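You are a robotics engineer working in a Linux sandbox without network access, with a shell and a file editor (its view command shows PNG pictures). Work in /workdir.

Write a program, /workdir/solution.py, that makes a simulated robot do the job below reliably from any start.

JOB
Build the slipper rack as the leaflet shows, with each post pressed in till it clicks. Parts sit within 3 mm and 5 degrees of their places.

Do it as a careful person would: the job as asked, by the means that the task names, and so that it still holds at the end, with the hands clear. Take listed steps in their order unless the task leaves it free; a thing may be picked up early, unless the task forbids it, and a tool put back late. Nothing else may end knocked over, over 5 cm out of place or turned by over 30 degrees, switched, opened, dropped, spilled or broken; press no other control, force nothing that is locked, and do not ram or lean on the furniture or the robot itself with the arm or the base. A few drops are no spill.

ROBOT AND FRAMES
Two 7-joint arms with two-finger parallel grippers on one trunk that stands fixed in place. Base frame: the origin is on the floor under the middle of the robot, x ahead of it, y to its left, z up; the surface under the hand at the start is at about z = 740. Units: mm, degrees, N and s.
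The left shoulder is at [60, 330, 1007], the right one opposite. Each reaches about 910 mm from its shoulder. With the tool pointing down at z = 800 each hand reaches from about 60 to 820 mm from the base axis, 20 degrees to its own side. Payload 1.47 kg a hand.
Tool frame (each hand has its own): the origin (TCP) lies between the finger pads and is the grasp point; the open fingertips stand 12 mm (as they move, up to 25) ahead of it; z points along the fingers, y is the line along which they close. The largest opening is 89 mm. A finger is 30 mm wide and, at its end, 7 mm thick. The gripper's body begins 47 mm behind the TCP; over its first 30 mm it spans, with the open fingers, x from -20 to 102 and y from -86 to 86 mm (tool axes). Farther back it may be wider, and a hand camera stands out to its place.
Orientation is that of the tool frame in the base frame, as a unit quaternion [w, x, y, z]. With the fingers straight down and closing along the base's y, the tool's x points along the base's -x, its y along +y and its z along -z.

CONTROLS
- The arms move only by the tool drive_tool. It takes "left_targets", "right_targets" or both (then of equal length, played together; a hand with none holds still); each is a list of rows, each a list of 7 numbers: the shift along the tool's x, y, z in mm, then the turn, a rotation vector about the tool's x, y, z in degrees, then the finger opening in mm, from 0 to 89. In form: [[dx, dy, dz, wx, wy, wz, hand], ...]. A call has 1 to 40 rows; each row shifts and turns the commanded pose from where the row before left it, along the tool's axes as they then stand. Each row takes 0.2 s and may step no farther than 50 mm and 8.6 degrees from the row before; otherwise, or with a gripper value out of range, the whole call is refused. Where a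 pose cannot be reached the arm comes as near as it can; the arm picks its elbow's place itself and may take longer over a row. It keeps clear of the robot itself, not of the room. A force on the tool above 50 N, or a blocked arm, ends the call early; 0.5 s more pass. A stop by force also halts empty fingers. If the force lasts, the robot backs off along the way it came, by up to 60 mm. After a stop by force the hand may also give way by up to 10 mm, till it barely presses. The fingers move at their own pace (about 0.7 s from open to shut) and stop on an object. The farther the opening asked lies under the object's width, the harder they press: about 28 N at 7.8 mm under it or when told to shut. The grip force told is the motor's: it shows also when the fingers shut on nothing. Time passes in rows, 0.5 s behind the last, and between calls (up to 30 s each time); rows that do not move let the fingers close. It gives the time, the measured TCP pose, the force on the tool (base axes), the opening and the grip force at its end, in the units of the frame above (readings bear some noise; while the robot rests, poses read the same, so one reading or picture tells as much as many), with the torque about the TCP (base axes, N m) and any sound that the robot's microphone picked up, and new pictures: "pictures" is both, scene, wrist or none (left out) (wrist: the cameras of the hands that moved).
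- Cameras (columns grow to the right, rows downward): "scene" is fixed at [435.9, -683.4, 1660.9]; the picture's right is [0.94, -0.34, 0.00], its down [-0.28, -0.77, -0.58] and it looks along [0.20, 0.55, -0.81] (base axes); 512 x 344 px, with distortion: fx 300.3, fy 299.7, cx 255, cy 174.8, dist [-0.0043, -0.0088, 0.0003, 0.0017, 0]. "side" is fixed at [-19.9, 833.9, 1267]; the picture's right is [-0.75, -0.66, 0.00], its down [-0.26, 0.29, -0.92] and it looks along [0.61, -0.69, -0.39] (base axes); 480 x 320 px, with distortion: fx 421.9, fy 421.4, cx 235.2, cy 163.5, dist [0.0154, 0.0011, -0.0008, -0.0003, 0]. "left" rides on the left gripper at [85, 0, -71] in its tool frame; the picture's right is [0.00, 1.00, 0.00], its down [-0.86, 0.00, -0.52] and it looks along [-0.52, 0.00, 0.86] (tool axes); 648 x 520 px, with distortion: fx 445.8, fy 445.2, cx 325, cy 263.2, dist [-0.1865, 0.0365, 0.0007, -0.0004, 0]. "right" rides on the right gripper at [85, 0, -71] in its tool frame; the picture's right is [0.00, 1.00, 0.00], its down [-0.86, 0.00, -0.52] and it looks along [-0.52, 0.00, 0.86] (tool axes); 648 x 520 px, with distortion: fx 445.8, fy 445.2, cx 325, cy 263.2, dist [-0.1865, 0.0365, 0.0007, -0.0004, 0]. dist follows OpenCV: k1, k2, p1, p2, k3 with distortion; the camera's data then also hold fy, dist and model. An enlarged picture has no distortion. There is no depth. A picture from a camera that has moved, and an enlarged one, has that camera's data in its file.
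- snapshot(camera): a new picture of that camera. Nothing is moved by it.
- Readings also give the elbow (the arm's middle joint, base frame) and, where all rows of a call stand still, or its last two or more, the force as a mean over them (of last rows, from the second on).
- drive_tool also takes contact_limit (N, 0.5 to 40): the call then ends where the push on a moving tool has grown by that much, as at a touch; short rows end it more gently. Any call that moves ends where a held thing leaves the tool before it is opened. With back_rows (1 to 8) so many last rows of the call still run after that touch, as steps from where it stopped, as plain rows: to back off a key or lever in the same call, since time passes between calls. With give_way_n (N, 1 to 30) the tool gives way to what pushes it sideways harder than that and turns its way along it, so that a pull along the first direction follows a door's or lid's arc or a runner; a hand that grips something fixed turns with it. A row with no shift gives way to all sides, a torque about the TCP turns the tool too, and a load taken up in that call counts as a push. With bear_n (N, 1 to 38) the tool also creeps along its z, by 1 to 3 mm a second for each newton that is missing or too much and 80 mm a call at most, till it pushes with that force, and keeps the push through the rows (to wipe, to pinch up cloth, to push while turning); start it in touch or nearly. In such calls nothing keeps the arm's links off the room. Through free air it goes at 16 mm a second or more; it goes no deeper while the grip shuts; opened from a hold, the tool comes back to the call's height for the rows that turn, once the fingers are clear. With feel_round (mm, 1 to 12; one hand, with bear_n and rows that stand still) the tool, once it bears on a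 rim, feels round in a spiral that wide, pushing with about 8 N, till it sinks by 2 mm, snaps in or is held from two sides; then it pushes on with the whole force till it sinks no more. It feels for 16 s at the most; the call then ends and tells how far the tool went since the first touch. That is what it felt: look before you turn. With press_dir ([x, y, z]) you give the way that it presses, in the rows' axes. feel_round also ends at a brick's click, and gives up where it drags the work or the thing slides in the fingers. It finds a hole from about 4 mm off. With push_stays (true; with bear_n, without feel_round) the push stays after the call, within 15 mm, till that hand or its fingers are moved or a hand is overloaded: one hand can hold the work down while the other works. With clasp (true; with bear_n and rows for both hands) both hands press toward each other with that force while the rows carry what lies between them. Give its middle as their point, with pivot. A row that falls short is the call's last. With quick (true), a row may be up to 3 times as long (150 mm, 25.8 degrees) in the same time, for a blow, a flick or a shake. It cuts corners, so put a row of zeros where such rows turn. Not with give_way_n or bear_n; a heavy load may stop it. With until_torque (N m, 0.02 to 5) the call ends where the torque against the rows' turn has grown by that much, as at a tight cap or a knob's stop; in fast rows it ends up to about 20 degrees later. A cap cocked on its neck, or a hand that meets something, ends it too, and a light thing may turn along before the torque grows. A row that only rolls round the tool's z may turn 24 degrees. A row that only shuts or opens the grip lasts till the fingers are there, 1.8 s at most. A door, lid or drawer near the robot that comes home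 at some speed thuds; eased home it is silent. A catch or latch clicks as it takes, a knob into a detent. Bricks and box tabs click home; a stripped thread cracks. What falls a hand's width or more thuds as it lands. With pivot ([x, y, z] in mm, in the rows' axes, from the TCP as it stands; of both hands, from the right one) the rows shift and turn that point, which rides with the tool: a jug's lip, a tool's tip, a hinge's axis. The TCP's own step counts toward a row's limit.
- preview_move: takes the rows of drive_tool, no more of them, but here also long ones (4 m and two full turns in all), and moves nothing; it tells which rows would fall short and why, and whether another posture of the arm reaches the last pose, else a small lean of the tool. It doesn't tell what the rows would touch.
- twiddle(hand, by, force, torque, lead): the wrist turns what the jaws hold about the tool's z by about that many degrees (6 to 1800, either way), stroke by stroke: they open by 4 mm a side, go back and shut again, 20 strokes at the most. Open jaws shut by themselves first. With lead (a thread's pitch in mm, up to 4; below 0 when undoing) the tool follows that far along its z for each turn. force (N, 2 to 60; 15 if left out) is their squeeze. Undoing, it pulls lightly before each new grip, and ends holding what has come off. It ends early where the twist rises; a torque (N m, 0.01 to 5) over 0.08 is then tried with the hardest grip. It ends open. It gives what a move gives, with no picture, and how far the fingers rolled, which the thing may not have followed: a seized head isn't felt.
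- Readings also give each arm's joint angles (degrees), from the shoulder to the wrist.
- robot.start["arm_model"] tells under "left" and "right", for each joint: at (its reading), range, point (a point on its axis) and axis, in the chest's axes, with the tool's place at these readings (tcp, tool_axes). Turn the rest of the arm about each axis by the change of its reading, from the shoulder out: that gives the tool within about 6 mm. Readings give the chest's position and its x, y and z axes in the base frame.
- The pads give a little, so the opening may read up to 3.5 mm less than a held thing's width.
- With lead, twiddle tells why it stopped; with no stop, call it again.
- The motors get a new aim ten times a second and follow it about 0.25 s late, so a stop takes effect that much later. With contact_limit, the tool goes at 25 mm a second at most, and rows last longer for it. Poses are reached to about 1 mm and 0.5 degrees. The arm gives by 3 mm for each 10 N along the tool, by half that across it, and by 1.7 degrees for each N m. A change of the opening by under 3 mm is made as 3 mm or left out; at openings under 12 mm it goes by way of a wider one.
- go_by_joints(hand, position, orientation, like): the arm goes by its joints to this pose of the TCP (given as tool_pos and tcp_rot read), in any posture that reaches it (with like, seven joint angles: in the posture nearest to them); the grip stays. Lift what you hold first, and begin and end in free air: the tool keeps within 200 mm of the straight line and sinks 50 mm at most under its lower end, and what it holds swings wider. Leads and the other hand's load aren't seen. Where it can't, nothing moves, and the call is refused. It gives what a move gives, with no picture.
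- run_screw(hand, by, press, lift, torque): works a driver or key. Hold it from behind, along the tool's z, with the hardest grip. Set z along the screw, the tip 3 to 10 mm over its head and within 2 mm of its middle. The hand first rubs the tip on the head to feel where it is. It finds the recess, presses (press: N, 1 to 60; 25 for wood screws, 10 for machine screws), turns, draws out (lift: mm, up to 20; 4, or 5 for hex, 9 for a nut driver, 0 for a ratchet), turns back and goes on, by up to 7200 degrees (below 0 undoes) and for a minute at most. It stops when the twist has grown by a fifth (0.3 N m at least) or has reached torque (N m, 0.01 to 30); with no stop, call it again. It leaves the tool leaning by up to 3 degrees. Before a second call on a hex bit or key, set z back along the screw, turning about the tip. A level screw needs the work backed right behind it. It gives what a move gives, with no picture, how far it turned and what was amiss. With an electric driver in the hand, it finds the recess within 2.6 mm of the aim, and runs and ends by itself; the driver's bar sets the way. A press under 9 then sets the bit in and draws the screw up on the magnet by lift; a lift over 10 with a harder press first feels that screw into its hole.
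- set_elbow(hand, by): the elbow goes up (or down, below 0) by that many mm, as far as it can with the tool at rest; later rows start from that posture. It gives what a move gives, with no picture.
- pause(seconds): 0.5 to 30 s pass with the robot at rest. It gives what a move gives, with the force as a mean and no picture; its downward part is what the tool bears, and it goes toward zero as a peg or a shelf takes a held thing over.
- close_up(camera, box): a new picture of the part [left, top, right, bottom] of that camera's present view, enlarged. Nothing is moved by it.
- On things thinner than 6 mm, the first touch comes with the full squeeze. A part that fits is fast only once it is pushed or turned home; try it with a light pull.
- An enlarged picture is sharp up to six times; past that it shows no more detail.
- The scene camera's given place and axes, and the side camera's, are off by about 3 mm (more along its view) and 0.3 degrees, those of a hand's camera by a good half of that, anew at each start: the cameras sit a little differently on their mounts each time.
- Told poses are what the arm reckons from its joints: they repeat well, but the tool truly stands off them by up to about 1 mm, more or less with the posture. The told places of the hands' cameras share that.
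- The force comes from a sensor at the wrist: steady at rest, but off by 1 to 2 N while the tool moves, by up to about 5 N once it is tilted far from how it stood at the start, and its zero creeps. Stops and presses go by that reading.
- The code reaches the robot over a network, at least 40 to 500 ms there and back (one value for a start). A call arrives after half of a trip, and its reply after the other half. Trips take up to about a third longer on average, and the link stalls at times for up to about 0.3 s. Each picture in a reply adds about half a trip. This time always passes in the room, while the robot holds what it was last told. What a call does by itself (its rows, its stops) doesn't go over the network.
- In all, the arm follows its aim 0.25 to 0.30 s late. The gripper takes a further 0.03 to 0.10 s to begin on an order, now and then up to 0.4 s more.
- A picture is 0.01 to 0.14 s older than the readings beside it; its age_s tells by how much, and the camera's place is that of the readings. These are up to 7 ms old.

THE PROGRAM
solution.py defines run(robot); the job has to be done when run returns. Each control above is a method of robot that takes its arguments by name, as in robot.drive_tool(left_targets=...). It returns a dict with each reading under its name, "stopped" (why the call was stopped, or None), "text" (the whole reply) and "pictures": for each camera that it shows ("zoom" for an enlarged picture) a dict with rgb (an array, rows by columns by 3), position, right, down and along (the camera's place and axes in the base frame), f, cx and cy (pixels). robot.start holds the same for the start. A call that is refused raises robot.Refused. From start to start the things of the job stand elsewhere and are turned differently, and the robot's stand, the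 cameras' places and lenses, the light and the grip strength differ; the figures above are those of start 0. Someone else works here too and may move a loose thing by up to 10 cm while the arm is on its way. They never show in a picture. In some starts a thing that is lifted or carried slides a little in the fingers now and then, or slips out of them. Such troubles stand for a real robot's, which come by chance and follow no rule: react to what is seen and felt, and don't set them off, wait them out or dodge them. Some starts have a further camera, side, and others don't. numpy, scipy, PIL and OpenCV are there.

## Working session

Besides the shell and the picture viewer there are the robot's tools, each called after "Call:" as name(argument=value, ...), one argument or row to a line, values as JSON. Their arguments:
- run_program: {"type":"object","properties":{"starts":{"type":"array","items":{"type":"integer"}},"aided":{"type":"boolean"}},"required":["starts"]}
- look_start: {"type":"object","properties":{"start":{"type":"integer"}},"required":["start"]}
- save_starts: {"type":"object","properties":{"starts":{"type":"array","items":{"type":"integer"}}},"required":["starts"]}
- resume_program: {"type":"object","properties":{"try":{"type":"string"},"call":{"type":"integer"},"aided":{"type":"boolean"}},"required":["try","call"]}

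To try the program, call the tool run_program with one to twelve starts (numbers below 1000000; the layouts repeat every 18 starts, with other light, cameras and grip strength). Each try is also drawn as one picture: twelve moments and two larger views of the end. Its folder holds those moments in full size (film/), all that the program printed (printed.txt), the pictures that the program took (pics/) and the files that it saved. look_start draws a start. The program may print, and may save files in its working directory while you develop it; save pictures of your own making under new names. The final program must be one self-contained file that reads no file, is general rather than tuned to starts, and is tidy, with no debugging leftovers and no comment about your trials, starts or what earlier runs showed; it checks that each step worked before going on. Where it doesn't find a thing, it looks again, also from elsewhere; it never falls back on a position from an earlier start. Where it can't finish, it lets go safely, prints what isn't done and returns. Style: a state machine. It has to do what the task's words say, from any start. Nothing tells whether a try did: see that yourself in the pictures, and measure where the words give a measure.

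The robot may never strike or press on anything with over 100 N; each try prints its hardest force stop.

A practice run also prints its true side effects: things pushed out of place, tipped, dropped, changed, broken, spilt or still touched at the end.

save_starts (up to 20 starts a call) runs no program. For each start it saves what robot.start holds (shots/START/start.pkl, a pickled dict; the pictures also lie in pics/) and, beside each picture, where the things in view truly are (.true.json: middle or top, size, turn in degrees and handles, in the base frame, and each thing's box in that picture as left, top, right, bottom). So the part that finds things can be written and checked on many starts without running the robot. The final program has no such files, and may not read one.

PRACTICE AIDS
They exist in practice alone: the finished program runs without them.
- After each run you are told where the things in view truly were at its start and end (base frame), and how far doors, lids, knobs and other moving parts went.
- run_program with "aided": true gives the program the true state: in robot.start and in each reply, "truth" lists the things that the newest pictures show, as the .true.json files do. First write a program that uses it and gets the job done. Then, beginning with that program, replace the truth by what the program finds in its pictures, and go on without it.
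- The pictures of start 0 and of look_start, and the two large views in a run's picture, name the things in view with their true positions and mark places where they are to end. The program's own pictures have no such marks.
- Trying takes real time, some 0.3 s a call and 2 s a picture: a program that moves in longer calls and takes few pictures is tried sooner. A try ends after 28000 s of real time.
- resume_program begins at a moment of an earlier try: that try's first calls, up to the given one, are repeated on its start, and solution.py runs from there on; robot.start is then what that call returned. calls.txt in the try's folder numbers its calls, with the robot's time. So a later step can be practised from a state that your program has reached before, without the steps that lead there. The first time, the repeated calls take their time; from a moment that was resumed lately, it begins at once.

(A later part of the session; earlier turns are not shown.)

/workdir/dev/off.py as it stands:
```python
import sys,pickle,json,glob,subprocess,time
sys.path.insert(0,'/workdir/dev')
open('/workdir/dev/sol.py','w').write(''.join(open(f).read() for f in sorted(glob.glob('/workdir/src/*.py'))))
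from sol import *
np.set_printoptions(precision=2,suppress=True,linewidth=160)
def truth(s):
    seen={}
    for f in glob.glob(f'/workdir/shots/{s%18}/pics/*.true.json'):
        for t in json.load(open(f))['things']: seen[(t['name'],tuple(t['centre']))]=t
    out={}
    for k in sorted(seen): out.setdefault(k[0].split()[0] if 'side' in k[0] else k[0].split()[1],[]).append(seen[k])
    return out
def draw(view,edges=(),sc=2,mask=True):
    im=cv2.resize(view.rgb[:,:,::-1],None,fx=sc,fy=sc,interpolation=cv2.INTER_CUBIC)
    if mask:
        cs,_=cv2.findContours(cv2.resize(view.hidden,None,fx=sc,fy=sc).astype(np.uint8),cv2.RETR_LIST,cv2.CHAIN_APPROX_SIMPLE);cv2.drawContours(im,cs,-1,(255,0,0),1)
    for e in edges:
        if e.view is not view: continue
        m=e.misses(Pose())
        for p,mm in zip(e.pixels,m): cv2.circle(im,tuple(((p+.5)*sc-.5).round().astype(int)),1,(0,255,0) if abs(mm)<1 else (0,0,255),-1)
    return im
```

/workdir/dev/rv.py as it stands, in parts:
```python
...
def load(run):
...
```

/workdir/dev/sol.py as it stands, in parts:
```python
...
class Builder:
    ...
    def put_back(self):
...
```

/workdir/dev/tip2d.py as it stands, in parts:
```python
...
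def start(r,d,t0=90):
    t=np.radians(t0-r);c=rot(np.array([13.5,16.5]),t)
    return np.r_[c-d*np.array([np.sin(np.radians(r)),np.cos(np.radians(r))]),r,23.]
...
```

```bash
cd /workdir; cat src/f_planning.py
```

```text
# ---------------------------------------------------------------------------------------------
# Planning
# ---------------------------------------------------------------------------------------------

def open_for(shape):
    """The fingers' opening on the way to a part and away from it."""
    return {POST: 32, TEAL: 32, PINK: 32}.get(shape, 29)


def width_of(held):
    """The width of a held part between the fingers."""
    on_its_side = held.shape in SIDE_PIECES and abs(held.pose.R[1, 2]) > 0.7
    return BAR_HEIGHT - 5 if on_its_side else GRIPS[held.shape][2]


def way_out(hand):
    """The shift by which a hand leaves a part before it rises. Rolled over, it goes sideways and tips the part."""
    return -45 * unit(hand.R[:, 2] * (1, 1, 0)) * (abs(hand.R[2, 1]) > 0.7)


def way_to_lay(part):
    """How a part is laid on a spot: as it lies, or a fallen side piece so that it tips on towards its feet."""
    if part.shape is POST:
        return ways_to_lie(POST)[0]
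    roll = roll_of(part)
    if not roll:
        return Pose()
    return Pose(28 * Z, turn((roll - 55 * np.sign(roll)) * X)) @ Pose(-middle_of(part.shape))


def clear_of_table(pose, opening):
    """The pose, backed off along the fingers as far as their tips need."""
    tips = pose @ grid([-15, 15], [-opening / 2 - 7, opening / 2 + 7], [fingertip_reach(opening)])
    return backed_off(pose, max(0, TABLE_Z + 2.5 - tips[:, 2].min()) / -pose.R[2, 2])


def grasps(part, roughly=True, shift=0.0):
    """The hand's poses for taking a part, each with the pose that the part then has in the hand.

    The fingers turn a long part about its length until it lies roughly flat between them, so they may come at
    a roll where that is good enough.
    """
    point, depth, _ = GRIPS[part.shape]
    headings, pitches = bearing(long_axis(part)) + np.array([0, 180]), (0, 10, -10, 20, 30)
    rolls = (0, 12, -12, 22, -22, 32, -32) if roughly and part.shape is not BASE else (0,)
    if part.shape is POST and stands(part):
        headings, pitches, rolls = range(0, 360, 15), (0, 10, 20, 30), (0,)
    elif part.shape is POST:
        point, pitches = middle_of(POST), (0, 35, 50)
    point = part.pose @ point + shift * long_axis(part)
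    for heading, pitch, roll in itertools.product(headings, pitches, rolls):
        rolled = clear_of_table(backed_off(Pose(point, hand_frame(heading, pitch, roll)), depth), open_for(part.shape))
        square = backed_off(Pose(point, hand_frame(heading, pitch)), length(rolled.p - point))
        yield rolled, square.inverse() @ part.pose


def alike(shape, pose):
    """The poses in which a part looks the same as in this one."""
    step = {POST: 20, ROD: 180, BASE: 180}.get(shape, 360)
    return [pose @ level((0, 0, 0), yaw) for yaw in range(0, 360, step)]


class Move:
    """How an arm takes a part to a goal. With a place, the goal is given in the base's frame."""

    def __init__(self, arm, part, grasp, hold, goal):
        self.arm, self.part, self.hold, self.goal = arm, part, hold, goal
        self.grasp = part.pose.inverse() @ grasp
        self.home = part.pose
        self.place = None
        self.tries = 0
        self.returns = 0


def grasp_gap(arm, part, grasp, obstacles):
    return min(arm.clearance(backed_off(grasp, back), open_for(part.shape), obstacles) for back in (0, 25))


def can_take(arm, part, bodies):
    obstacles = skins(bodies)
    return any(arm.strain(grasp) < 28 and grasp_gap(arm, part, grasp, obstacles) > 5 for grasp, _ in grasps(part))


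def release_gap(arm, shape, hand, obstacles):
    poses = [hand, hand.shifted(way_out(hand))] if way_out(hand).any() else [hand]
    return min(arm.clearance(pose, open_for(shape), obstacles) for pose in poses)


def can_release(arm, held, goal, obstacles):
    hand = goal @ held.pose.inverse()
    return arm.strain(hand) < np.inf and release_gap(arm, held.shape, hand, obstacles) > 1.5


def plan_move(arm, part, goals, others, roughly=True, shift=0.0):
    """The least awkward way to take a part to one of the goals without touching the others, or None."""
    before, after = skins([part, *others]), skins(others)
    options = []
    for grasp, hold in grasps(part, roughly, shift):
        strain = arm.strain(grasp)
        if strain < np.inf:
            options.append((strain, grasp, hold))
    best, least = None, np.inf
    for strain, grasp, hold in sorted(options, key=lambda option: option[0]):
        if strain > least:
            break
        gap = grasp_gap(arm, part, grasp, before)
        if gap < 1.5:
            continue
        strain += 4 * max(0, 6 - gap)
        releases = [(arm.strain(goal @ hold.inverse()), goal) for goal in goals]
        for more, goal in sorted(releases, key=lambda release: release[0]):
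            if strain + more >= least:
                break
            if release_gap(arm, part.shape, goal @ hold.inverse(), after) > 3:
                best, least = Move(arm, part, grasp, hold, goal), strain + more
    return best


def plan_press(arm, part, bodies):
    """The pose at which the shut fingertips just touch the top of a part."""
    top, obstacles = part.pose @ (0, 0, TOPS[part.shape]), skins(body for body in bodies if body is not part)
    headings = [heading_and_lean(arm.pose.R)[0]]
    if part.shape is POST:
        headings += list(arm.outward(top) + np.arange(-90, 91, 30))
    poses = []
    for heading, pitch in itertools.product(headings, (0, 10, 20, 30, -10)):
        frame = hand_frame(heading, pitch)
        poses.append(Pose(top - frame @ (-15 * np.sign(pitch), 0, fingertip_reach(SHUT)), frame))
    for pose in sorted(poses, key=arm.strain):
        if arm.strain(pose) < np.inf and arm.clearance(pose.shifted(4 * Z), SHUT, obstacles) > 1:
            return pose
    raise Trouble(f"the top of the {part.shape.name} is out of reach")


def room_at(room, points):
    return sample(room, cells_of(points))


def least_effort(arm, points, along, pitches):
    """How awkward it is to work at the points, with the fingers pitched outward along these directions."""
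    outward = unit((points - arm.shoulder) * (1, 1, 0))
    along = outward if along is None else along * np.sign((along * outward).sum(-1, keepdims=True))
    efforts = []
    for pitch in np.radians(pitches):
        slack = arm.slack(points, np.sin(pitch) * along - np.cos(pitch) * Z)
        efforts.append(np.degrees(pitch) + np.maximum(0, 40 - slack) + 20 * np.maximum(0, 18 - slack))
    return np.min(efforts, axis=0)


def choose_site(left, right, table, base, fixed, loose):
    """A place for the base where the arms reach the whole rack and the fewest loose parts are in the way."""
    sites = np.vstack([[*base.pose.p[:2], base.pose.yaw], grid(np.arange(420, 700, 8), np.arange(-150, 350, 8),
                                                               np.arange(0, 180, 6))])
    along = direction(sites[:, 2])
    across = np.cross(Z, along)

    def at(x, y, height=0.0):
        return np.c_[sites[:, :2], np.full(len(sites), TABLE_Z + height)] + x * along + y * across

    top = STEPS[-1][0].pose.p[2] + 50
    cost = sum(0.5 * least_effort(left, at(x, y, top - 15), None, (0, 10, 20)) for x, y in CORNERS)
    cost += sum(least_effort(left, at(s * HALF_LENGTH, 0, top), across, (0, 10)) for s in SIGNS)
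    cost += sum(0.3 * least_effort(right, at(0, y, top), along, (0, 10, 20)) for y in NOTCHES)
    rim = np.stack([at(x, y) for x in span(HALF_LENGTH, 30) for y in span(HALF_WIDTH, 30)])
    cost += 20 * np.maximum(0, 29 - room_at(room_in(table), rim).min(0))
    room = room_at(room_in(~footprint(fixed, 0)), rim).min(0)
    cost += 20 * np.maximum(0, 38 - room) + 0.4 * np.maximum(0, 75 - room)
    for part in loose:
        room = room_at(room_in(~footprint([part], 0)), rim).min(0)
        cost += 14 * (room < 36) + 6 * (room < 70)
    cost[0] -= 8
    x, y, yaw = sites[np.argmin(cost)]
    return level((x, y, TABLE_Z), yaw)


def spare_spots(arm, table, taken, site, slant):
    """Free spots far from the site for a long part that lies at about this slant to the arm."""
    spots = grid(np.arange(380, 720, 10), np.arange(-100, 800, 10), [TABLE_Z], np.arange(-45, 46, 15))
    middles, swerves = spots[:, :3], spots[:, 3]
    yaws = bearing((middles - arm.shoulder).T) + slant + swerves
    free = room_in(table & ~footprint(taken, 0))
    room = np.min([room_at(free, middles + x * direction(yaws)) + 0.1 * abs(x) for x in (-80, -40, 0, 40, 80)], axis=0)
    worth = np.minimum(room, 46) + 0.06 * length(middles - site.p) - 0.12 * np.abs(swerves)
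    worth[(room < 34) | (arm.slack(middles + 100 * Z, -Z) < 30)] = -np.inf
    poses = []
    while len(poses) < 8 and worth.max() > -np.inf:
        best = worth.argmax()
        poses.append(level(middles[best], yaws[best]))
        worth[length(middles - middles[best]) < 30] = -np.inf
    return poses
```

```bash
cd /workdir; sed -n 1,300p src/g_builder.py
```

```text
# ---------------------------------------------------------------------------------------------
# The job, as a state machine: each state is a method that returns the next one
# ---------------------------------------------------------------------------------------------

SURVEY_EYES = {"right": [(610, -420, 1260), (610, -140, 1260)],
               "left": [(580, 170, 1260), (570, 530, 1260), (800, 420, 1200)]}
SURVEY_SHIFTS = [(0, 0, 0), (-70, 90, 0), (60, -90, -20)]
RACK_COLOURS = ["black", "teal", "pink", "cap"]
HOVER = 12.0            # of a part over its seat
MOST_TRIES = 4          # at seating a part, before it is put back
MOST_TROUBLES = 10      # since the last part was built in


class Builder:
    def __init__(self, robot):
        self.left, self.right = Arm(robot, "left"), Arm(robot, "right")
        self.table = None
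        self.base = None
        self.site = None        # where the base is to stand
        self.fixtures = []
        self.loose = []
        self.strays = []        # loose parts that may lie any way
        self.built = {}         # the part in each filled place
        self.unpressed = []     # parts that are in their places, but not known to be home
        self.move = None
        self.calibrated = False
        self.unsure = False     # whether the table has to be looked over again
        self.troubles = 0

    def run(self, state):
        while state:
            try:
                state = state()
            except Trouble as trouble:
                state = self.recover(trouble)

    # What is where

    def rack(self):
        return [self.base, *self.built.values()] if self.base else []

    def bodies(self, without=None):
        return [body for body in (*self.fixtures, *self.loose, *self.rack()) if body is not without]

    def others(self):
        return self.bodies(self.move.part)

    def ready(self, *shapes):
        return [part for part in self.loose if part.shape in shapes and part not in self.strays]

    def wanted(self, shape):
        return sum(place.shape is shape and place not in self.built for place in PLACES)

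    def missing(self, shape):
        return max(0, self.wanted(shape) - sum(part.shape is shape for part in self.loose))

    def next_places(self):
        """The free places of the first step that is not done."""
        return next(filter(None, ([place for place in step if place not in self.built] for step in STEPS)), [])

    def free_slots(self):
        slots = [self.fixtures[1].pose @ Pose(slot) for slot in CRADLE_SLOTS]
        return [slot for slot in slots if all(length(rod.pose.p - slot.p) > 25 for rod in self.ready(ROD))]

    def arm_for(self, shape):
        return self.right if shape is ROD else self.left

    def shift_rack(self, motion):
        for body in self.rack():
            body.pose = motion @ body.pose

    def use(self, arm):
        """Gets the other arm out of the way."""
        (self.right if arm is self.left else self.left).park(self.bodies())
        return arm

    def go_on(self):
        if self.unsure:
            return self.survey
        if self.move and self.move.part in self.unpressed:
            return self.press
        if self.strays:
            return self.tidy
        return self.choose if self.built else self.arrange

    def once_more(self, state):
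        """Goes to a state that makes up for a mishap, unless there have been too many."""
        self.troubles += 1
        return state if self.troubles <= MOST_TROUBLES else self.give_up

    # States that prepare the work

    def survey(self):
        """Looks over the whole table, from other spots after each trouble, and finds the kit."""
        shift = SURVEY_SHIFTS[self.troubles % len(SURVEY_SHIFTS)]
        views = []
        for arm in (self.right, self.left):
            self.use(arm).park(self.bodies())
            views += [arm.look_from(eye_at(np.add(eye, shift)), self.bodies(), OPEN) for eye in SURVEY_EYES[arm.side]]
        self.take_stock(views)
        missing = [shape.name for shape in TOPS if self.missing(shape)]
        if missing and self.troubles < len(SURVEY_SHIFTS):
            raise Trouble(f"a {missing[0]} is not to be seen")
        self.unsure = False
        return self.go_on

    def take_stock(self, views):
        top = TopView(views, 18)
        if not self.built:
            self.table = TopView(views, 0).table()
        self.take_stock_of_rack(views, top)
        if not self.built:
            holders = find(views, top, HOLDER, "wood", self.table, 1, 0.4)
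            rows = find(views, top, ROD_ROW, "steel", self.table, 1, 0.5)
            if not (holders and rows):
                raise Trouble("the posts and rods are not to be seen")
            self.fixtures = [holders[0], Body(CRADLE, rows[0].pose)]
        holder, cradle = self.fixtures[:2]
        posts = [Body(POST, holder.pose @ Pose(slot)) for slot in HOLDER_SLOTS]
        rods = [Body(ROD, cradle.pose @ Pose(slot)) for slot in CRADLE_SLOTS]
        untouched = [part for part in self.ready(*TOPS) if not (self.move and part is self.move.part)]
        self.loose = [post for post in posts if presence(views, post, "cap", self.rack()) > 0.55]
        self.loose += [rod for rod in rods if presence(views, Body(ROD_SHINE, rod.pose), "steel", self.rack()) > 0.5]
        blanked = [view.without([*self.rack(), *self.loose]) for view in views]
        top = TopView(blanked, 18)
        for shape in SIDE_PIECES:
            self.loose += find(blanked, top, shape, shape.name, self.table, self.wanted(shape), 0.5)
        if not self.built:
            self.fixtures += find_leaflet(views, self.table, self.bodies())
        self.strays = [part for part in self.loose if self.move and self.troubles and part.shape is not POST and not any(
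            other.shape is part.shape and length(other.pose.p - part.pose.p) < 6 for other in untouched)]
        for shape in filter(self.missing, TOPS):
            known = [body for body in self.bodies() if body.shape not in (HOLDER, CRADLE)]
            found = find_lying(TopView([view.without(known) for view in views], 18), shape, self.table,
                               self.missing(shape))
            self.loose += found
            self.strays += found

    def take_stock_of_rack(self, views, top):
        found = [base.pose for base in find(views, top, BASE, "black", self.table, 1, 0.3 if self.built else 0.6)]
        if not self.built and found:
            self.base = Body(BASE, found[0])
            return
        if self.built:
            last = self.base.pose
            for pose in (last, *(level(pose.p, last.yaw + wrap(pose.yaw - last.yaw, 180)) for pose in found)):
                rack = [body.moved(pose @ last.inverse()) for body in self.rack()]
                fit = Fit(best_views(views, pose.p), rack, RACK_COLOURS, pose, FLAT)
                if fit.good(0.55):
                    self.shift_rack(fit.pose @ last.inverse())
                    return
        raise Trouble("the base is not to be seen")

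    def arrange(self):
        """Clears a site that both arms reach, and takes the base there."""
        if self.site is None:
            movable = [piece for piece in self.ready(*SIDE_PIECES) if can_take(self.left, piece, self.bodies())]
            fixed = [body for body in self.bodies(self.base) if body not in movable]
            self.site = choose_site(self.left, self.right, self.table, self.base, fixed, movable)
        base = Body(BASE, self.site)
        rack = [base, *(place.moved(self.site) for place in PLACES)]
        for piece in self.ready(*SIDE_PIECES):
            in_the_way = (footprint([piece], 14) & footprint([base], 0)).any()
            if in_the_way or can_take(self.left, piece, [piece]) and not can_take(self.left, piece, [piece, *rack]):
                self.move = self.plan_aside(piece)
                if self.move:
                    return self.locate
                if in_the_way:
                    self.site = None
                    raise Trouble(f"a {piece.shape.name} is in the base's way")
        off = self.site.inverse() @ self.base.pose
        if length(off.p) > 14 or abs(wrap(off.yaw, 180)) > 5:
            for arm in (self.left, self.right):
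                self.move = plan_move(arm, self.base, alike(BASE, self.site), self.bodies(self.base))
                if self.move:
                    return self.locate
            self.site = None
            raise Trouble("the base cannot be taken to its site")
        return self.choose if self.calibrated else self.calibrate

    def spare_poses(self, part):
        """Lists of poses in which a part may be laid aside, the best list first.

        A side piece that stands is laid across the arm, so that it can be taken from either end.
        """
        if part.shape is ROD:
            return [alike(ROD, slot) for slot in self.free_slots()]
        site = self.base.pose if self.built else self.site or self.base.pose
        taken = [*self.bodies(part), Body(Shape("site", [Box((-205, 205), (-130, 130), (0, 1))]), site)]
        spots = spare_spots(self.left, self.table, taken, site, 90 * stands(part))
        yaws = (0,) if part.shape is POST else (0, 180)
        return [[spot @ level((0, 0, 0), yaw) @ way_to_lay(part) for yaw in yaws] for spot in spots]

    def plan_aside(self, part):
        shifts = {POST: (0,), ROD: (0, -60, 60)}.get(part.shape, (0, -35, 35))
        moves = (plan_move(self.arm_for(part.shape), part, goals, self.bodies(part), shift=shift)
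                 for shift, goals in itertools.product(shifts, self.spare_poses(part)))
        return next(filter(None, moves), None)

    def plan_into_rack(self, part):
        for place in self.next_places():
            if place.shape is part.shape:
                move = plan_move(self.arm_for(part.shape), part, alike(part.shape, self.base.pose @ place.pose),
                                 self.bodies(part), part.shape not in SIDE_PIECES)
                if move:
                    move.place, move.goal = place, self.base.pose.inverse() @ move.goal
                    return move
        return None

    def calibrate(self):
        """Works out how the hands' cameras sit, from views of the base from all round."""
        middle = self.base.pose.p
        for arm in (self.left, self.right):
            self.use(arm)
            outward = arm.outward(middle)
            poses = [Pose(middle + 70 * direction(outward + twist) + height * Z, hand_frame(outward + twist))
                     for twist, height in ((-100, 250), (0, 170), (100, 250))]
            poses += [eye_at(middle + height * Z, outward) for height in (300, 480)]
            views = [arm.look_from(pose, self.bodies(), OPEN) for pose in poses]
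            calibration, share = calibrate(views, self.base.pose)
            if share < 0.6:
                raise Trouble("the base is not where it was")
            arm.calibration = calibration
        self.calibrated = True
        return self.survey

    def choose(self):
        """Picks the next place to fill, in the leaflet's order, and the part and the grasp for it."""
        if not self.next_places():
            return self.inspect
        shape = self.next_places()[0].shape
        parts = sorted(self.ready(shape), key=self.urgency)
        self.move = next(filter(None, map(self.plan_into_rack, parts)), None)
        if self.move:
            return self.find_rack
        self.move = next(filter(None, map(self.plan_aside, parts if shape in SIDE_PIECES else ())), None)
        if self.move:
            return self.locate
        raise Trouble(f"no {shape.name} can be taken to its place")

    def urgency(self, part):
        """Lowest for the parts that would hinder the next steps most."""
        hindered = [piece.pose.p for piece in self.loose if piece.shape is TEAL and part.shape is POST]
        return min([length(part.pose.p - self.base.pose.p) - 100, *(length(part.pose.p - p) for p in hindered)])

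    # States that move one part

    def find_rack(self):
        """Measures the rack, which pressing shifts, with the hand turned as it will bring the part."""
        move, arm = self.move, self.use(self.move.arm)
        hand = self.base.pose @ move.goal @ move.hold.inverse()
        top = skins(self.rack())[:, 2].max()
        eye = backed_off(Pose(self.base.pose.p + (top - TABLE_Z) / 2 * Z, hand.R), 260)
        view = arm.look_from(eye.shifted(max(0, top + 130 - eye.p[2]) * Z), self.bodies(), open_for(move.part.shape))
        self.fit_rack(view, self.base.pose, (6, 6, 0, 0, 0, 2))
        return self.locate

    def fit_rack(self, view, frame, spreads, blockers=()):
        fit = Fit([view], self.rack(), RACK_COLOURS, frame, spreads, blockers, 14)
        if not (fit.good(0.4, 25) if blockers else fit.good(0.5)):
            raise Trouble("the rack is not where it was")
        self.shift_rack(fit.motion)

    def locate(self):
        """Measures the part from just above, with the hand turned as it will take it."""
        move, part = self.move, self.move.part
        arm = self.use(move.arm)
        grasp = part.pose @ move.grasp
        if part.shape is ROD:
            eye = self.over_rod_end(grasp, part.pose)
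        elif part.shape is BASE:
            eye = grasp @ Pose((70, 0, -250))
        else:
            eye = backed_off(grasp, 55 if part.shape is POST else 75)
        view = arm.look_from(eye, self.bodies(), open_for(part.shape))
        colours = {POST: ["wood", "cap"], ROD: ["steel"], BASE: ["black"], TEAL: ["teal"], PINK: ["pink"]}[part.shape]
        spreads = {POST: (3, 3, 0, 0, 0, 0.3), ROD: (0, 3, 0, 0, 0, 0.1)}.get(part.shape, FLAT)
        group = [part]
        if part.shape is POST:
            group = [body for body in (*self.fixtures, *self.loose) if body.shape in (HOLDER, POST)]
        looks = [Body(ROD_SHINE, part.pose)] if part.shape is ROD else group
        fit = Fit([view], looks, colours, part.pose, spreads, [body for body in self.bodies() if body not in group], 22)
        if not fit.good(0.5, 25):
            raise Trouble(f"the {part.shape.name} is not where it was")
        for body in group:
            body.pose = fit.motion @ body.pose
        if part.shape is ROD:
            part.pose = by_its_end(view, part.pose)
        if part.shape in SIDE_PIECES:
            contrast = notch_contrast([view], part.pose)
            if abs(contrast) < NOTCHED or not fit.good(0.6):
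                raise Trouble(f"the {part.shape.name} does not stand upright")
            if contrast < 0:
                part.pose = part.pose @ level((0, 0, 0), 180)
                return self.once_more(self.go_on)
        move.home = part.pose
        return self.grasp

    @staticmethod
    def over_rod_end(hand, rod):
```

```bash
cd /workdir; sed -n 300,560p src/g_builder.py; cat build.py resume.py dev/devlog.py
```

```text
    def over_rod_end(hand, rod):
        """The hand shifted to where its camera has a rod's nearer end in view."""
        end = rod.p - ROD_HALF * rod.R[:, 0] * np.sign(rod.R[:, 0] @ hand.R[:, 0])
        return Pose(end - hand.R @ (25, 0, 85), hand.R)

    def grasp(self):
        move, arm, part = self.move, self.move.arm, self.move.part
        grasp = part.pose @ move.grasp
        arm.travel(backed_off(grasp, 50), self.bodies(), open_for(part.shape))
        if not arm.feel(grasp, 8, 4.0) and length(arm.pose.p - grasp.p) > 3:
            arm.slide(backed_off(arm.pose, 50))
            raise Trouble(f"the fingers met something on the way to the {part.shape.name}")
        arm.set_grip(SHUT)
        held = Body(part.shape, move.hold)
        if abs(arm.opening - width_of(held)) > 3.5:
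            arm.set_grip(open_for(part.shape))
            arm.slide(backed_off(arm.pose, 50))
            raise Trouble(f"the fingers missed the {part.shape.name}")
        arm.held = held
        arm.slide(arm.pose.shifted(40 * Z), step=8.0)
        return self.align if move.place else self.set_down

    def set_down(self):
        """Stands the held part on the table, or back in its holder."""
        move, arm, part = self.move, self.move.arm, self.move.part
        goal = move.goal @ arm.held.pose.inverse()
        if part.shape not in (POST, ROD) and part not in self.strays:
            half = part.shape.skin[:, 0].max()
            view = arm.look_from(goal.shifted(goal.R @ (half - 75, 55, 0) + (half + 60) * Z), self.others())
            view = view.without([arm.held.moved(view.tool)], 25).without(self.others(), 8)
            if is_taken(view, Body(part.shape, move.goal), self.table):
                raise Trouble(f"something lies where the {part.shape.name} is to stand")
        arm.travel(goal.shifted(55 * Z), self.others())
        if arm.feel(goal.shifted(8 * Z), 7, 4.0):
            arm.feel(goal.shifted(-3 * Z), 6, 1.5)
        if arm.pose.p[2] > goal.p[2] + 12:
            raise Trouble(f"something is under the {part.shape.name}")
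        part.pose = move.goal
        self.let_go(arm)
        return self.go_on

    @staticmethod
    def let_go(arm):
        opening, arm.held = open_for(arm.held.shape), None
        arm.set_grip(opening)
        if way_out(arm.pose).any():
            arm.slide(arm.pose.shifted(way_out(arm.pose)), step=5.0)
        arm.rise(45)

    def align(self):
        """Measures the held part and its seat in one picture, from close beside the seat."""
        move, arm, shape = self.move, self.move.arm, self.move.part.shape
        seat = self.base.pose @ move.goal
        hand = seat @ arm.held.pose.inverse()
        if shape is ROD:
            eye = self.over_rod_end(hand, seat)
        else:
            aside = hand.R[:, 1] * np.sign(hand.R[:, 1] @ (self.base.pose.p - seat.p)) * (-34 if shape is POST else 45)
            eye = hand.shifted(aside + (DEPTHS[shape] + HOVER + 4) * Z)
        view = arm.look_from(eye, self.others())
        self.fit_rack(view, Pose(seat.p, self.base.pose.R), (3, 3, 0, 0, 0, 0.3), [self.measure_held(arm, view)])
        return self.insert

    def measure_held(self, arm, view):
        held = arm.held.moved(view.tool)
        if held.shape is not ROD:
            colours = ["cap", "black"] if held.shape is POST else [held.shape.name]
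            tilt = 3.0 if self.move.tries else 0.3
            fit = Fit([view], [held], colours, view.tool, (0.8, 0.5, 4, 0.15, tilt, 0.1), reach=30)
            if fit.good(0.4, 20):
                held = held.moved(fit.motion)
                arm.held = held.moved(view.tool.inverse())
        return held

    def insert(self):
        """Lowers the held part onto its seat, and lets the chamfers lead it in."""
        move, arm, shape = self.move, self.move.arm, self.move.part.shape
        seat = self.base.pose @ move.goal
        hand, depth = seat @ arm.held.pose.inverse(), DEPTHS[shape]
        over = hand.shifted((depth + HOVER) * Z)
        arm.slide(Pose(np.r_[over.p[:2], max(over.p[2], arm.pose.p[2])], over.R), over, step=16.0)
        arm.slide(hand.shifted((depth + 6) * Z), step=3.0)
        arm.clicked = False
        arm.follow(arm.trace([hand.shifted((depth + 4) * Z), hand.shifted(-2 * Z)], 2.0), contact_limit=4)
        for _ in range(3):
            before = arm.pose.p[2]
            if before - hand.p[2] < 4:
                break
            arm.bear(9, 4)
            if before - arm.pose.p[2] < 0.5:
                break
        if shape is ROD and arm.pose.p[2] - hand.p[2] > 2:
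            arm.wiggle(3 * seat.R[:, 0])
        if arm.force[2] > 3:
            arm.bear(1, 3)
        if arm.pose.p[2] - hand.p[2] > depth - 7 and shape is not ROD:
            arm.slide(over)
            move.tries += 1
            if move.tries < MOST_TRIES:
                return self.align
            raise Trouble(f"the {shape.name} does not go in")
        move.part.pose = seat
        self.loose.remove(move.part)
        self.strays = [part for part in self.strays if part is not move.part]
        self.built[move.place] = move.part
        self.unpressed.append(move.part)
        self.let_go(arm)
        return self.press

    def take_out(self, place):
        """Counts the part in a place as loose again."""
        part = self.built.pop(place)
        self.unpressed = [other for other in self.unpressed if other is not part]
        self.loose.append(part)

    def press(self):
        """Presses the part home with the shut fingertips, a post until it clicks, and feels how high it stands."""
        move, arm, part = self.move, self.move.arm, self.move.part
        touch = plan_press(arm, part, self.bodies())
        arm.travel(touch.shifted(22 * Z), self.bodies(), SHUT)
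        arm.slide(touch.shifted(12 * Z))
        unloaded = arm.force
        if arm.feel(touch.shifted(-6 * Z), 5, 1.5) and (arm.force - unloaded)[2] < 2:
            self.take_out(move.place)
            raise Trouble(f"the {part.shape.name} is not in its place")
        if part.shape is POST:
            for force in (26, 38, 38, 38):
                if not arm.clicked:
                    arm.bear(force, 5)
            if not arm.clicked:
                arm.call([np.r_[-Z @ arm.told.R, 0, 0, 0]] * 5)
        else:
            arm.bear(10, 5)
        proud = arm.pose.p[2] - touch.p[2]
        arm.bear(1, 6 if part.shape is POST else 3)
        arm.rise(25)
        move.tries += 1
        if arm.clicked if part.shape is POST else proud < 3:
            self.unpressed.remove(part)
            self.troubles = 0
            return self.go_on
        if move.tries > MOST_TRIES:
            return self.choose if proud < 3 else self.give_up
        if proud < 3:
            return self.press
        self.take_out(move.place)
        part.pose = part.pose.shifted(proud * Z)
        return self.grasp

    # States after a trouble

    def recover(self, trouble):
        print(f"Trouble: {trouble}.")
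        self.unsure = True
        return self.report if self.troubles > MOST_TROUBLES + 1 else self.once_more(self.withdraw)

    def withdraw(self):
        """Lifts a hand that is low. What it holds is put back, so that the table can be looked over again."""
        for arm in (self.left, self.right):
            if arm.pose.p[2] < 1050:
                arm.rise(60)
        return self.put_back if self.move and self.move.arm.held else self.survey

    def put_back(self):
        move, arm, part = self.move, self.move.arm, self.move.part
        spots = [move.home]
        if part.shape is BASE:
            spots += alike(BASE, self.site)
        elif part.shape in SIDE_PIECES:
            spots += itertools.chain(*self.spare_poses(part))
        obstacles = skins(self.others())
        spots = [spot for spot in spots if can_release(arm, arm.held, spot, obstacles)] or spots
        move.place, move.goal = None, spots[move.returns % len(spots)]
        move.returns += 1
        return self.set_down

    def tidy(self):
        """Takes a close look at each stray part, and sets out to lay it as it is wanted."""
        for part in list(self.strays):
            self.examine(part)
            if self.lies_ready(part):
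                self.strays.remove(part)
                continue
            self.move = part.shape is POST and self.plan_into_rack(part) or self.plan_aside(part)
            if self.move:
                return self.once_more(self.grasp)
        return self.choose if self.built else self.arrange

    def examine(self, part):
        arm, middle = self.use(self.arm_for(part.shape)), part.pose @ middle_of(part.shape)
        others = self.bodies(part)
        around = skins([part, *(body for body in others if body.shape in (BASE, *TOPS))])
        top = around[length((around - middle)[:, :2]) < 70, 2].max()
        eye = np.r_[middle[:2], top + (350 if part.shape is ROD else 250)]
        across = unit(np.cross(Z, long_axis(part)))
        views = [arm.look_from(eye_at(eye + side * 60 * across, arm.outward(middle)), self.bodies(), OPEN)
                 for side in SIGNS]
        part.pose = measure_stray(views, part, [body for body in others if body.shape not in (HOLDER, CRADLE)])

    def lies_ready(self, part):
        """Whether a part lies as it did in the kit; if so, it gets that very pose."""
        poses = [level(np.r_[part.pose.p[:2], TABLE_Z], part.pose.yaw)]
        if part.shape is ROD:
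            poses = [pose for slot in self.free_slots() for pose in alike(ROD, slot)]
        for pose in poses:
            if length(pose @ part.shape.skin - part.skin()).max() < 7:
                part.pose = pose
                return True
        return False

    # Ends

    def inspect(self):
        """Looks whether the top tier lies as it should."""
        arm = self.use(self.right)
        view = arm.look_from(eye_at(self.base.pose.p + 560 * Z, arm.outward(self.base.pose.p)), self.bodies(), OPEN)
        self.fit_rack(view, self.base.pose, FLAT)
        for place in STEPS[-1]:
            if presence([view], Body(ROD_SHINE, self.built[place].pose), "steel", ()) < 0.3:
                self.take_out(place)
                raise Trouble("a rod has left its place")
        return self.finish

    def give_up(self):
        """Lowers what a hand still holds until it rests, and lets go of it."""
        for arm in (self.left, self.right):
            if arm.held:
                arm.feel(arm.pose.shifted((TABLE_Z - arm.pose.p[2]) * Z), 5, 5.0)
                self.let_go(arm)
        return self.finish

    def finish(self):
        for arm in (self.right, self.left):
            arm.park(self.bodies())
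        return self.report

    def report(self):
        undone = [f"{self.wanted(shape)} x {shape.name} not in place" for shape in TOPS if self.wanted(shape)]
        undone += [f"a {part.shape.name} not pressed home" for part in self.unpressed]
        print("Not done: " + ", ".join(undone) + "." if undone else "The rack is built.")


def run(robot):
    builder = Builder(robot)
    builder.run(builder.survey)
import glob,sys
src=''.join(open(f).read() for f in sorted(glob.glob('/workdir/src/*.py')))
open('/workdir/dev/sol.py','w').write(src)
extra=''.join('\n\n'+open(f).read() for f in sys.argv[1:])
open('/workdir/solution.py','w').write(src.rstrip()+'\n'+extra)
# resume.py run call [state] [extra files]: build solution.py that resumes from the saved state
import sys,pickle,subprocess
run,call=sys.argv[1],int(sys.argv[2]);extra=[a for a in sys.argv[3:] if a.endswith('.py')];name=[a for a in sys.argv[3:] if not a.endswith('.py')]
st=[s for s in pickle.load(open(f'runs/{run}/states.pkl','rb')) if s[0]==call and (not name or s[1]==name[0])]
print([s[:2] for s in st])
open('dev/_resume.py','w').write('_RESUME=%r\n'%(st[0],))
subprocess.run(['python','build.py','dev/devlog.py','dev/_resume.py',*extra])
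# ---- development logging ----
import pickle,re,time as _time,traceback
_LOG=open('log.txt','w');_V=[];_S={'t':0,'n':0,'state':''}
np.set_printoptions(precision=1,suppress=True,linewidth=200)
def log(*a): print(*a,file=_LOG,flush=True)
def _pp(P):
    h,l=heading_and_lean(P.R) if P.R[2,2]<0 else (P.yaw,turn_onto(Z,P.R[:,2]));return '%s h%.1f l%.1f'%(P.p,h,length(l))
_order=Arm.order
def order(self,control,**k):
    def c(**kk):
        rep=control(**kk);_S['n']+=1;_S['t']=rep['t'];_S['rep']=rep;return rep
    try: return _order(self,c,**k)
    finally:
        rep=_S['rep']
        ex=[l[:42] if "force on the tool changed" in l else l[:260] for l in rep['text'].split('\n') if not l.startswith(('left_','right_','chest','t:','left joints','right joints')) and l.strip()]
        log('    #%d %s n%d'%(_S['n'],self.side[0],len(k.get(self.side+'_targets',()))),_pp(self.pose),'F',self.force,'w',self.opening,'J',*[round(x) for x in rep[self.side+'_joint angles']],ex or '')
Arm.order=order
_pres=presence
def presence(views,body,*a):
    r=_pres(views,body,*a);_S.setdefault('pres',[]).append('%s%.2f'%(body.shape.name[0],r));return r
_look=Arm.look
def look(self):
    v=_look(self);b=_S['B']
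    _V.append(dict(state=_S['state'],side=self.side,pic=_S['rep']['pictures'][self.side],opening=round(self.opening),usual=self.table_colour,cal=(self.calibration.mount.p,self.calibration.mount.R,self.calibration.tilt),
        bodies=[(x.shape.name,x.pose.p,x.pose.R,x in b.rack(),b.move is not None and x is b.move.part) for x in b.bodies() if x.shape.name!='leaflet'],held=self.held and (self.held.shape.name,self.held.pose.p,self.held.pose.R),truth=_S['rep'].get('truth')))
    v.index=len(_V)-1;return v
Arm.look=look
_fit=Fit.__init__
def fit(self,views,bodies,colours,*a,**k):
    _fit(self,views,bodies,colours,*a,**k)
    log('   fit v%s %s %s'%([getattr(v,'index',None) for v in views],bodies[0].shape.name,'+'.join(colours)),self.change,'share %.2f n %d'%(self.share,self.matched),_pp(self.pose))
Fit.__init__=fit
_cal=calibrate
def calibrate(views,base):
    c,s=_cal(views,base);log('   cal',c.mount.p,turn_vector(CAMERA_MOUNT.R.T@c.mount.R)*10,turn_vector(c.tilt)*10,'share %.2f'%s);return c,s
import io,base64,zlib
_ST=[]
def _names():
    d={k:v for k,v in globals().items() if isinstance(v,Shape)}
    d.update({'P%d'%i:p for i,p in enumerate(PLACES)});return d
def _dump(b):
    ids={id(v):k for k,v in _names().items()};ids[id(b.left.robot)]='robot'
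    ids.update({id(v):'C'+k for k,v in globals().items() if isinstance(v,type) and v.__module__==__name__})
    class P(pickle.Pickler):
        def persistent_id(_,o): return ids.get(id(o))
    f=io.BytesIO();P(f,2).dump(b);return zlib.compress(f.getvalue())
def _load(data,robot):
    d=_names();d['robot']=robot
    class U(pickle.Unpickler):
        def persistent_load(_,k): return d[k] if k in d else globals()[k[1:]]
    return U(io.BytesIO(zlib.decompress(data))).load()
def _wrap(name):
    f=getattr(Builder,name)
    def g(self,*a):
        if _S.get('pres'): log('   presence',*_S.pop('pres'))
        _S['state']=name;_S['B']=self;m=self.move
        if name!='recover': _ST.append((_S['n'],name,_dump(self)))
        log('>',name,'t',_S['t'],'call',_S['n'],*(a or ()),*([m.part.shape.name,m.part.pose.p,'->',m.goal.p] if m and name in('locate',) else []))
        return f(self,*a)
    setattr(Builder,name,g)
for _n in 'survey arrange calibrate choose locate grasp set_down align insert press recover finish search inspect give_up find_rack put_back withdraw report tidy'.split():
    if hasattr(Builder,_n): _wrap(_n)
_run=run
def run(robot):
    try:
        if '_RESUME' in globals():
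            _S['n'],name,data=_RESUME;b=_load(data,robot);_S['B']=b
            if 'experiment' in globals(): experiment(b)
            else: b.run(getattr(b,name))
        else: _run(robot)
    except Exception: log(traceback.format_exc());print('CRASH',traceback.format_exc()[-300:])
    finally: pickle.dump(_V,open('views.pkl','wb'));pickle.dump(_ST,open('states.pkl','wb'))
_ms=measure_stray
def measure_stray(views,part,others):
    p=_ms(views,part,others);b=Body(part.shape,p)
    log('   stray',part.shape.name,'mid',p@middle_of(part.shape),'axis',long_axis(b)*10,'roll',round(bearing(p.R[2,:0:-1])),'notch %.2f'%notch_contrast(views,p));return p
_lf=Arm.look_from
def look_from(self,pose,*a):
    v=_lf(self,pose,*a)
    if v.tool.p[2]-pose.p[2]>7: log('   eye raised',round(v.tool.p[2]-pose.p[2]))
    return v
Arm.look_from=look_from
```

```bash
cd /workdir
cat dev/x1.py dev/st.py; grep -v '#' runs/022_start46/log.txt | cut -c1-170 | sed -n 1,60p; python - <<'E'
import pickle
d=pickle.load(open('/workdir/shots/0/start.pkl','rb'))
for j in d['arm_model']['right']['joints'] if 'joints' in d['arm_model']['right'] else []: print(j)
E
```

```text
def lay(b,part,d,height):
    global grasps
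    g=grasps
    way=Pose(height*Z,turn((roll_of(part)+d)*X))@Pose(-middle_of(part.shape))
    taken=[*b.bodies(part),Body(Shape("site",[Box((-205,205),(-130,130),(0,1))]),b.base.pose)]
    spots=[s for sl in(0,45,135,90) for s in spare_spots(b.left,b.table&(room_in(b.table)>20),taken,b.base.pose,sl)]
    if d: grasps=lambda *a:[x for x in g(*a) if x[0].R[2,2]<-.999]
    b.move=None
    for spot in spots:
        b.move=plan_move(b.left,part,[spot@level((0,0,0),y)@way for y in (0,180)],b.bodies(part),not d)
        if b.move: break
    grasps=g
    return b.move
def over(b,part,d,gap,force):
    arm=b.left
    if not lay(b,part,d,30):
        log('NO PLAN')
        if not lay(b,part,0,14): return
        b.grasp();b.set_down();b.examine(part)
        if not lay(b,part,d,30): return
    b.grasp()
    goal=b.move.goal@arm.held.pose.inverse()
    arm.travel(goal.shifted(55*Z),b.others())
    arm.feel(goal.shifted(4*Z),7,4.0);arm.feel(goal.shifted(-14*Z),4,1.5)
    log('TRY',part.shape.name,'from',roll_of(part),'d',d,'gap',gap,'force',force,'hold',arm.held.pose.p,'w',arm.opening,'centre z',(arm.pose@arm.held.pose@middle_of(part.shape))[2]-740,'F',arm.force)
    arm.look()
    arm.held=None;arm.set_grip(arm.opening+gap)
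    arm.look()
    step=np.r_[way_out(arm.pose)@arm.told.R/15,0,0,0]
    opt=dict(bear_n=force,press_dir=[*map(float,-Z@arm.told.R)]) if force else {}
    arm.call([step]*5,**opt);arm.look()
    arm.call([step]*10,**opt);arm.look()
    arm.rise(45);part.pose=b.move.goal
    b.examine(part);log('GOT',roll_of(part));return True
def experiment(b):
    teal=b.move.part
    pink=[p for p in b.loose if p.shape is PINK and p.pose.p[1]>650][0]
    b.strays=[teal,pink]
    for part in (teal,pink):
        b.examine(part)
        for d,gap,force in ((57,3,0),(57,3,2),(52,3,2)):
            if roll_of(part)==0: over(b,part,57*(1 if d==57 else -1),3,0)
            if roll_of(part): over(b,part,-d*np.sign(roll_of(part)),gap,force)
from off import *
import io,zlib,sol
def names():
    d={k:v for k,v in vars(sol).items() if isinstance(v,Shape)}
    d.update({'P%d'%i:p for i,p in enumerate(PLACES)});d['robot']=None;return d
def states(run): return pickle.load(open(f'/workdir/runs/{run}/states.pkl','rb'))
def builder(data):
    d=names()
    class U(pickle.Unpickler):
        def persistent_load(_,k): return d[k] if k in d else getattr(sol,k[1:])
    return U(io.BytesIO(zlib.decompress(data))).load()
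> survey t 0 call 69
   fit v[2] base black [ 0.2  1.5  0.   0.   0.  -0.  -0. ] share 1.00 n 197 [516.5 104.2 740. ] h90.0 l0.0
   fit v[4] holder wood [-0.5 -1.5  0.   0.   0.   0.4 -0.2] share 0.77 n 158 [745.5 393.5 740. ] h90.4 l0.0
   fit v[1] rods steel [ 1.2 -0.9  0.   0.   0.  -0.1 -0.2] share 0.75 n 477 [ 625.2 -244.9  740. ] h-0.1 l0.0
   fit v[3] teal teal [-1.6 -4.3  0.   0.   0.   1.2 -0.1] share 0.90 n 148 [442.3 378.4 740. ] h91.2 l0.0
   fit v[3] teal teal [-1.2 -0.   0.   0.   0.   0.3 -0.2] share 0.97 n 260 [547.8 532.8 740. ] h78.3 l0.0
   fit v[4] pink pink [ 0.7  0.1  0.   0.   0.   0.1 -0. ] share 0.99 n 197 [867.3 543.9 740. ] h177.1 l0.0
   fit v[3] pink pink [ 0.3 -0.4  0.   0.   0.  -0.9 -0.4] share 1.00 n 207 [636.3 498.4 740. ] h107.1 l0.0
   presence p1.00 p1.00 p1.00 p1.00 p1.00 p1.00 p1.00 p1.00 r1.00 r1.00 r1.00 r1.00 r1.00 r1.00
> arrange t 235.4 call 85
   fit v[5, 6] pink pink+black [-0.1  1.3 -0.6 -0.1 -0.2  0.1  0.1] share 0.93 n 611 [868.  544.7 753.8] h177.1 l0.2
   fit v[5, 6] pink pink+black [ 0.1  2.6  4.1 -0.  -0.1  0.1  0.1] share 0.69 n 525 [867.8 543.4 757.6] h177.1 l0.1
   fit v[5, 6] pink pink+black [ -0.5   2.5  -2.  -10.3   0.1   0.1  -0.7] share 0.51 n 391 [868.4 543.4 750.8] h177.1 l10.3
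   fit v[5, 6] pink pink+black [ 3.4  0.6 -3.8  7.6 -0.1  0.1 -0.6] share 0.41 n 300 [864.6 545.6 750.4] h177.1 l7.6
   stray pink mid [868.  544.7 753.8] axis [-10.    0.5   0. ] roll 0 notch 0.39
TOPPLE pink 57 True
> grasp t 248.9 call 89
> set_down t 262.4 call 93
> recover t 278.7 call 100 test
> withdraw t 278.7 call 100
> survey t 280.6 call 101
   fit v[9] base black [-1.4 -1.2  0.   0.   0.   0.1  0. ] share 1.00 n 281 [517.2 104.6 740. ] h90.1 l0.0
   fit v[11] holder wood [ 0.4 -2.1  0.   0.   0.   0.3 -0.1] share 0.69 n 142 [746.1 394.4 740. ] h90.3 l0.0
   fit v[7] rods steel [ 2.2  0.4  0.   0.   0.  -0.1 -0.2] share 0.77 n 513 [ 626.2 -243.6  740. ] h-0.1 l0.0
   fit v[10] teal teal [ 3.6 -0.4  0.   0.   0.   0.1 -0.4] share 1.00 n 218 [549.1 533.4 740. ] h78.1 l0.0
   fit v[9] teal teal [-1.1  0.5  0.   0.   0.   1.1 -0.4] share 0.91 n 214 [439.5 378.9 740. ] h91.1 l0.0
   fit v[10] pink pink [-1.4 -0.7  0.   0.   0.  -0.3  1.6] share 0.78 n 167 [629.4 696.6 740. ] h176.7 l0.0
   fit v[11] pink pink [ 1.7  2.7  0.   0.   0.   2.1 -1.9] share 0.86 n 196 [632.9 496.9 740. ] h107.1 l0.0
   presence p1.00 p1.00 p1.00 p1.00 p1.00 p1.00 p1.00 p1.00 r1.00 r1.00 r1.00 r1.00 r1.00 r1.00
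> tidy t 319.1 call 116
   fit v[12, 13] pink pink+black [-2.4 -1.   2.9  0.2  0.1 -0.2  1.3] share 0.59 n 396 [630.5 696.8 757.3] h176.8 l0.2
   fit v[12, 13] pink pink+black [ 0.3  0.4  8.   0.4  0.1 -0.2  1.2] share 0.70 n 543 [627.7 695.6 761.6] h176.8 l0.4
   fit v[12, 13] pink pink+black [ 0.   0.9  2.5 -7.4  0.1 -0.2 -0.6] share 0.76 n 598 [627.9 695.1 755.4] h176.8 l7.4
   fit v[12, 13] pink pink+black [-0.  -1.7  2.5  7.9  0.1 -0.2 -0.6] share 0.52 n 406 [628.1 697.7 756.7] h176.8 l7.9
   stray pink mid [627.9 695.1 755.4] axis [-10.    0.6  -0. ] roll 83 notch 0.04
> grasp t 332.4 call 120
> set_down t 345.5 call 124
> tidy t 359.9 call 130
   fit v[14, 15] pink pink+black [-1.7  0.4  1.9  2.4  0.2 -1.2  1.3] share 0.72 n 452 [650.3 686.2 756.3] h4.8 l2.4
   fit v[14, 15] pink pink+black [-0.2  1.8  7.6  1.9  0.1 -1.2  1.4] share 0.61 n 448 [651.6 687.7 761.1] h4.8 l1.9
   fit v[14, 15] pink pink+black [-0.5  2.4  1.9 -5.6  0.2 -1.2 -0.3] share 0.53 n 397 [651.2 688.4 754.7] h4.8 l5.6
   fit v[14, 15] pink pink+black [-0.5 -0.3  2.6  8.1  0.1 -1.2 -0.7] share 0.72 n 536 [651.5 685.7 756.8] h4.8 l8.1
   stray pink mid [651.5 685.7 756.8] axis [10.   0.8 -0. ] roll -82 notch -0.06
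> grasp t 368.7 call 134
> set_down t 381.9 call 138
> tidy t 396.7 call 144
   fit v[16, 17] pink pink+black [-0.9  1.7  2.2  2.4  0.1 -0.1  1.3] share 0.73 n 460 [649.1 687.7 756.7] h-0.1 l2.4
   fit v[16, 17] pink pink+black [-0.7  3.   7.8  2.1  0.  -0.1  1.4] share 0.61 n 452 [649.3 689.  761.4] h-0.1 l2.1
   fit v[16, 17] pink pink+black [ 0.   3.7  2.  -5.5 -0.  -0.1 -0.3] share 0.53 n 440 [650.  689.7 754.8] h-0.1 l5.5
   fit v[16, 17] pink pink+black [ 0.1  0.9  2.9  8.   0.1 -0.2 -0.8] share 0.72 n 540 [650.1 686.9 757. ] h-0.2 l8.0
   stray pink mid [649.1 687.7 756.7] axis [10. -0. -0.] roll 2 notch 0.48
> arrange t 405.4 call 148
   fit v[18, 19] teal teal+black [-0.8  2.5  4.5  5.4  0.5  0.3 -1.7] share 0.82 n 572 [547.4 533.7 761.4] h78.3 l5.5
   fit v[18, 19] teal teal+black [-0.8  3.1 -9.   0.6  0.1  0.4 -0.2] share 0.66 n 483 [546.8 533.8 756. ] h78.4 l0.6
   fit v[18, 19] teal teal+black [  7.5   0.4  -2.  -11.3  -0.2   0.4  -0.9] share 0.55 n 448 [551.1 541.4 750.6] h78.5 l11.3
   fit v[18, 19] teal teal+black [ 5.8  2.7 -4.8 -0.3  0.1  0.3 -0.5] share 0.35 n 251 [548.5 540.2 749.5] h78.3 l0.3
   stray teal mid [547.4 533.7 761.4] axis [ 2.   9.8 -0.1] roll 5 notch 0.22
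TOPPLE teal 57 True
> grasp t 418.1 call 153
> set_down t 443.3 call 159
```

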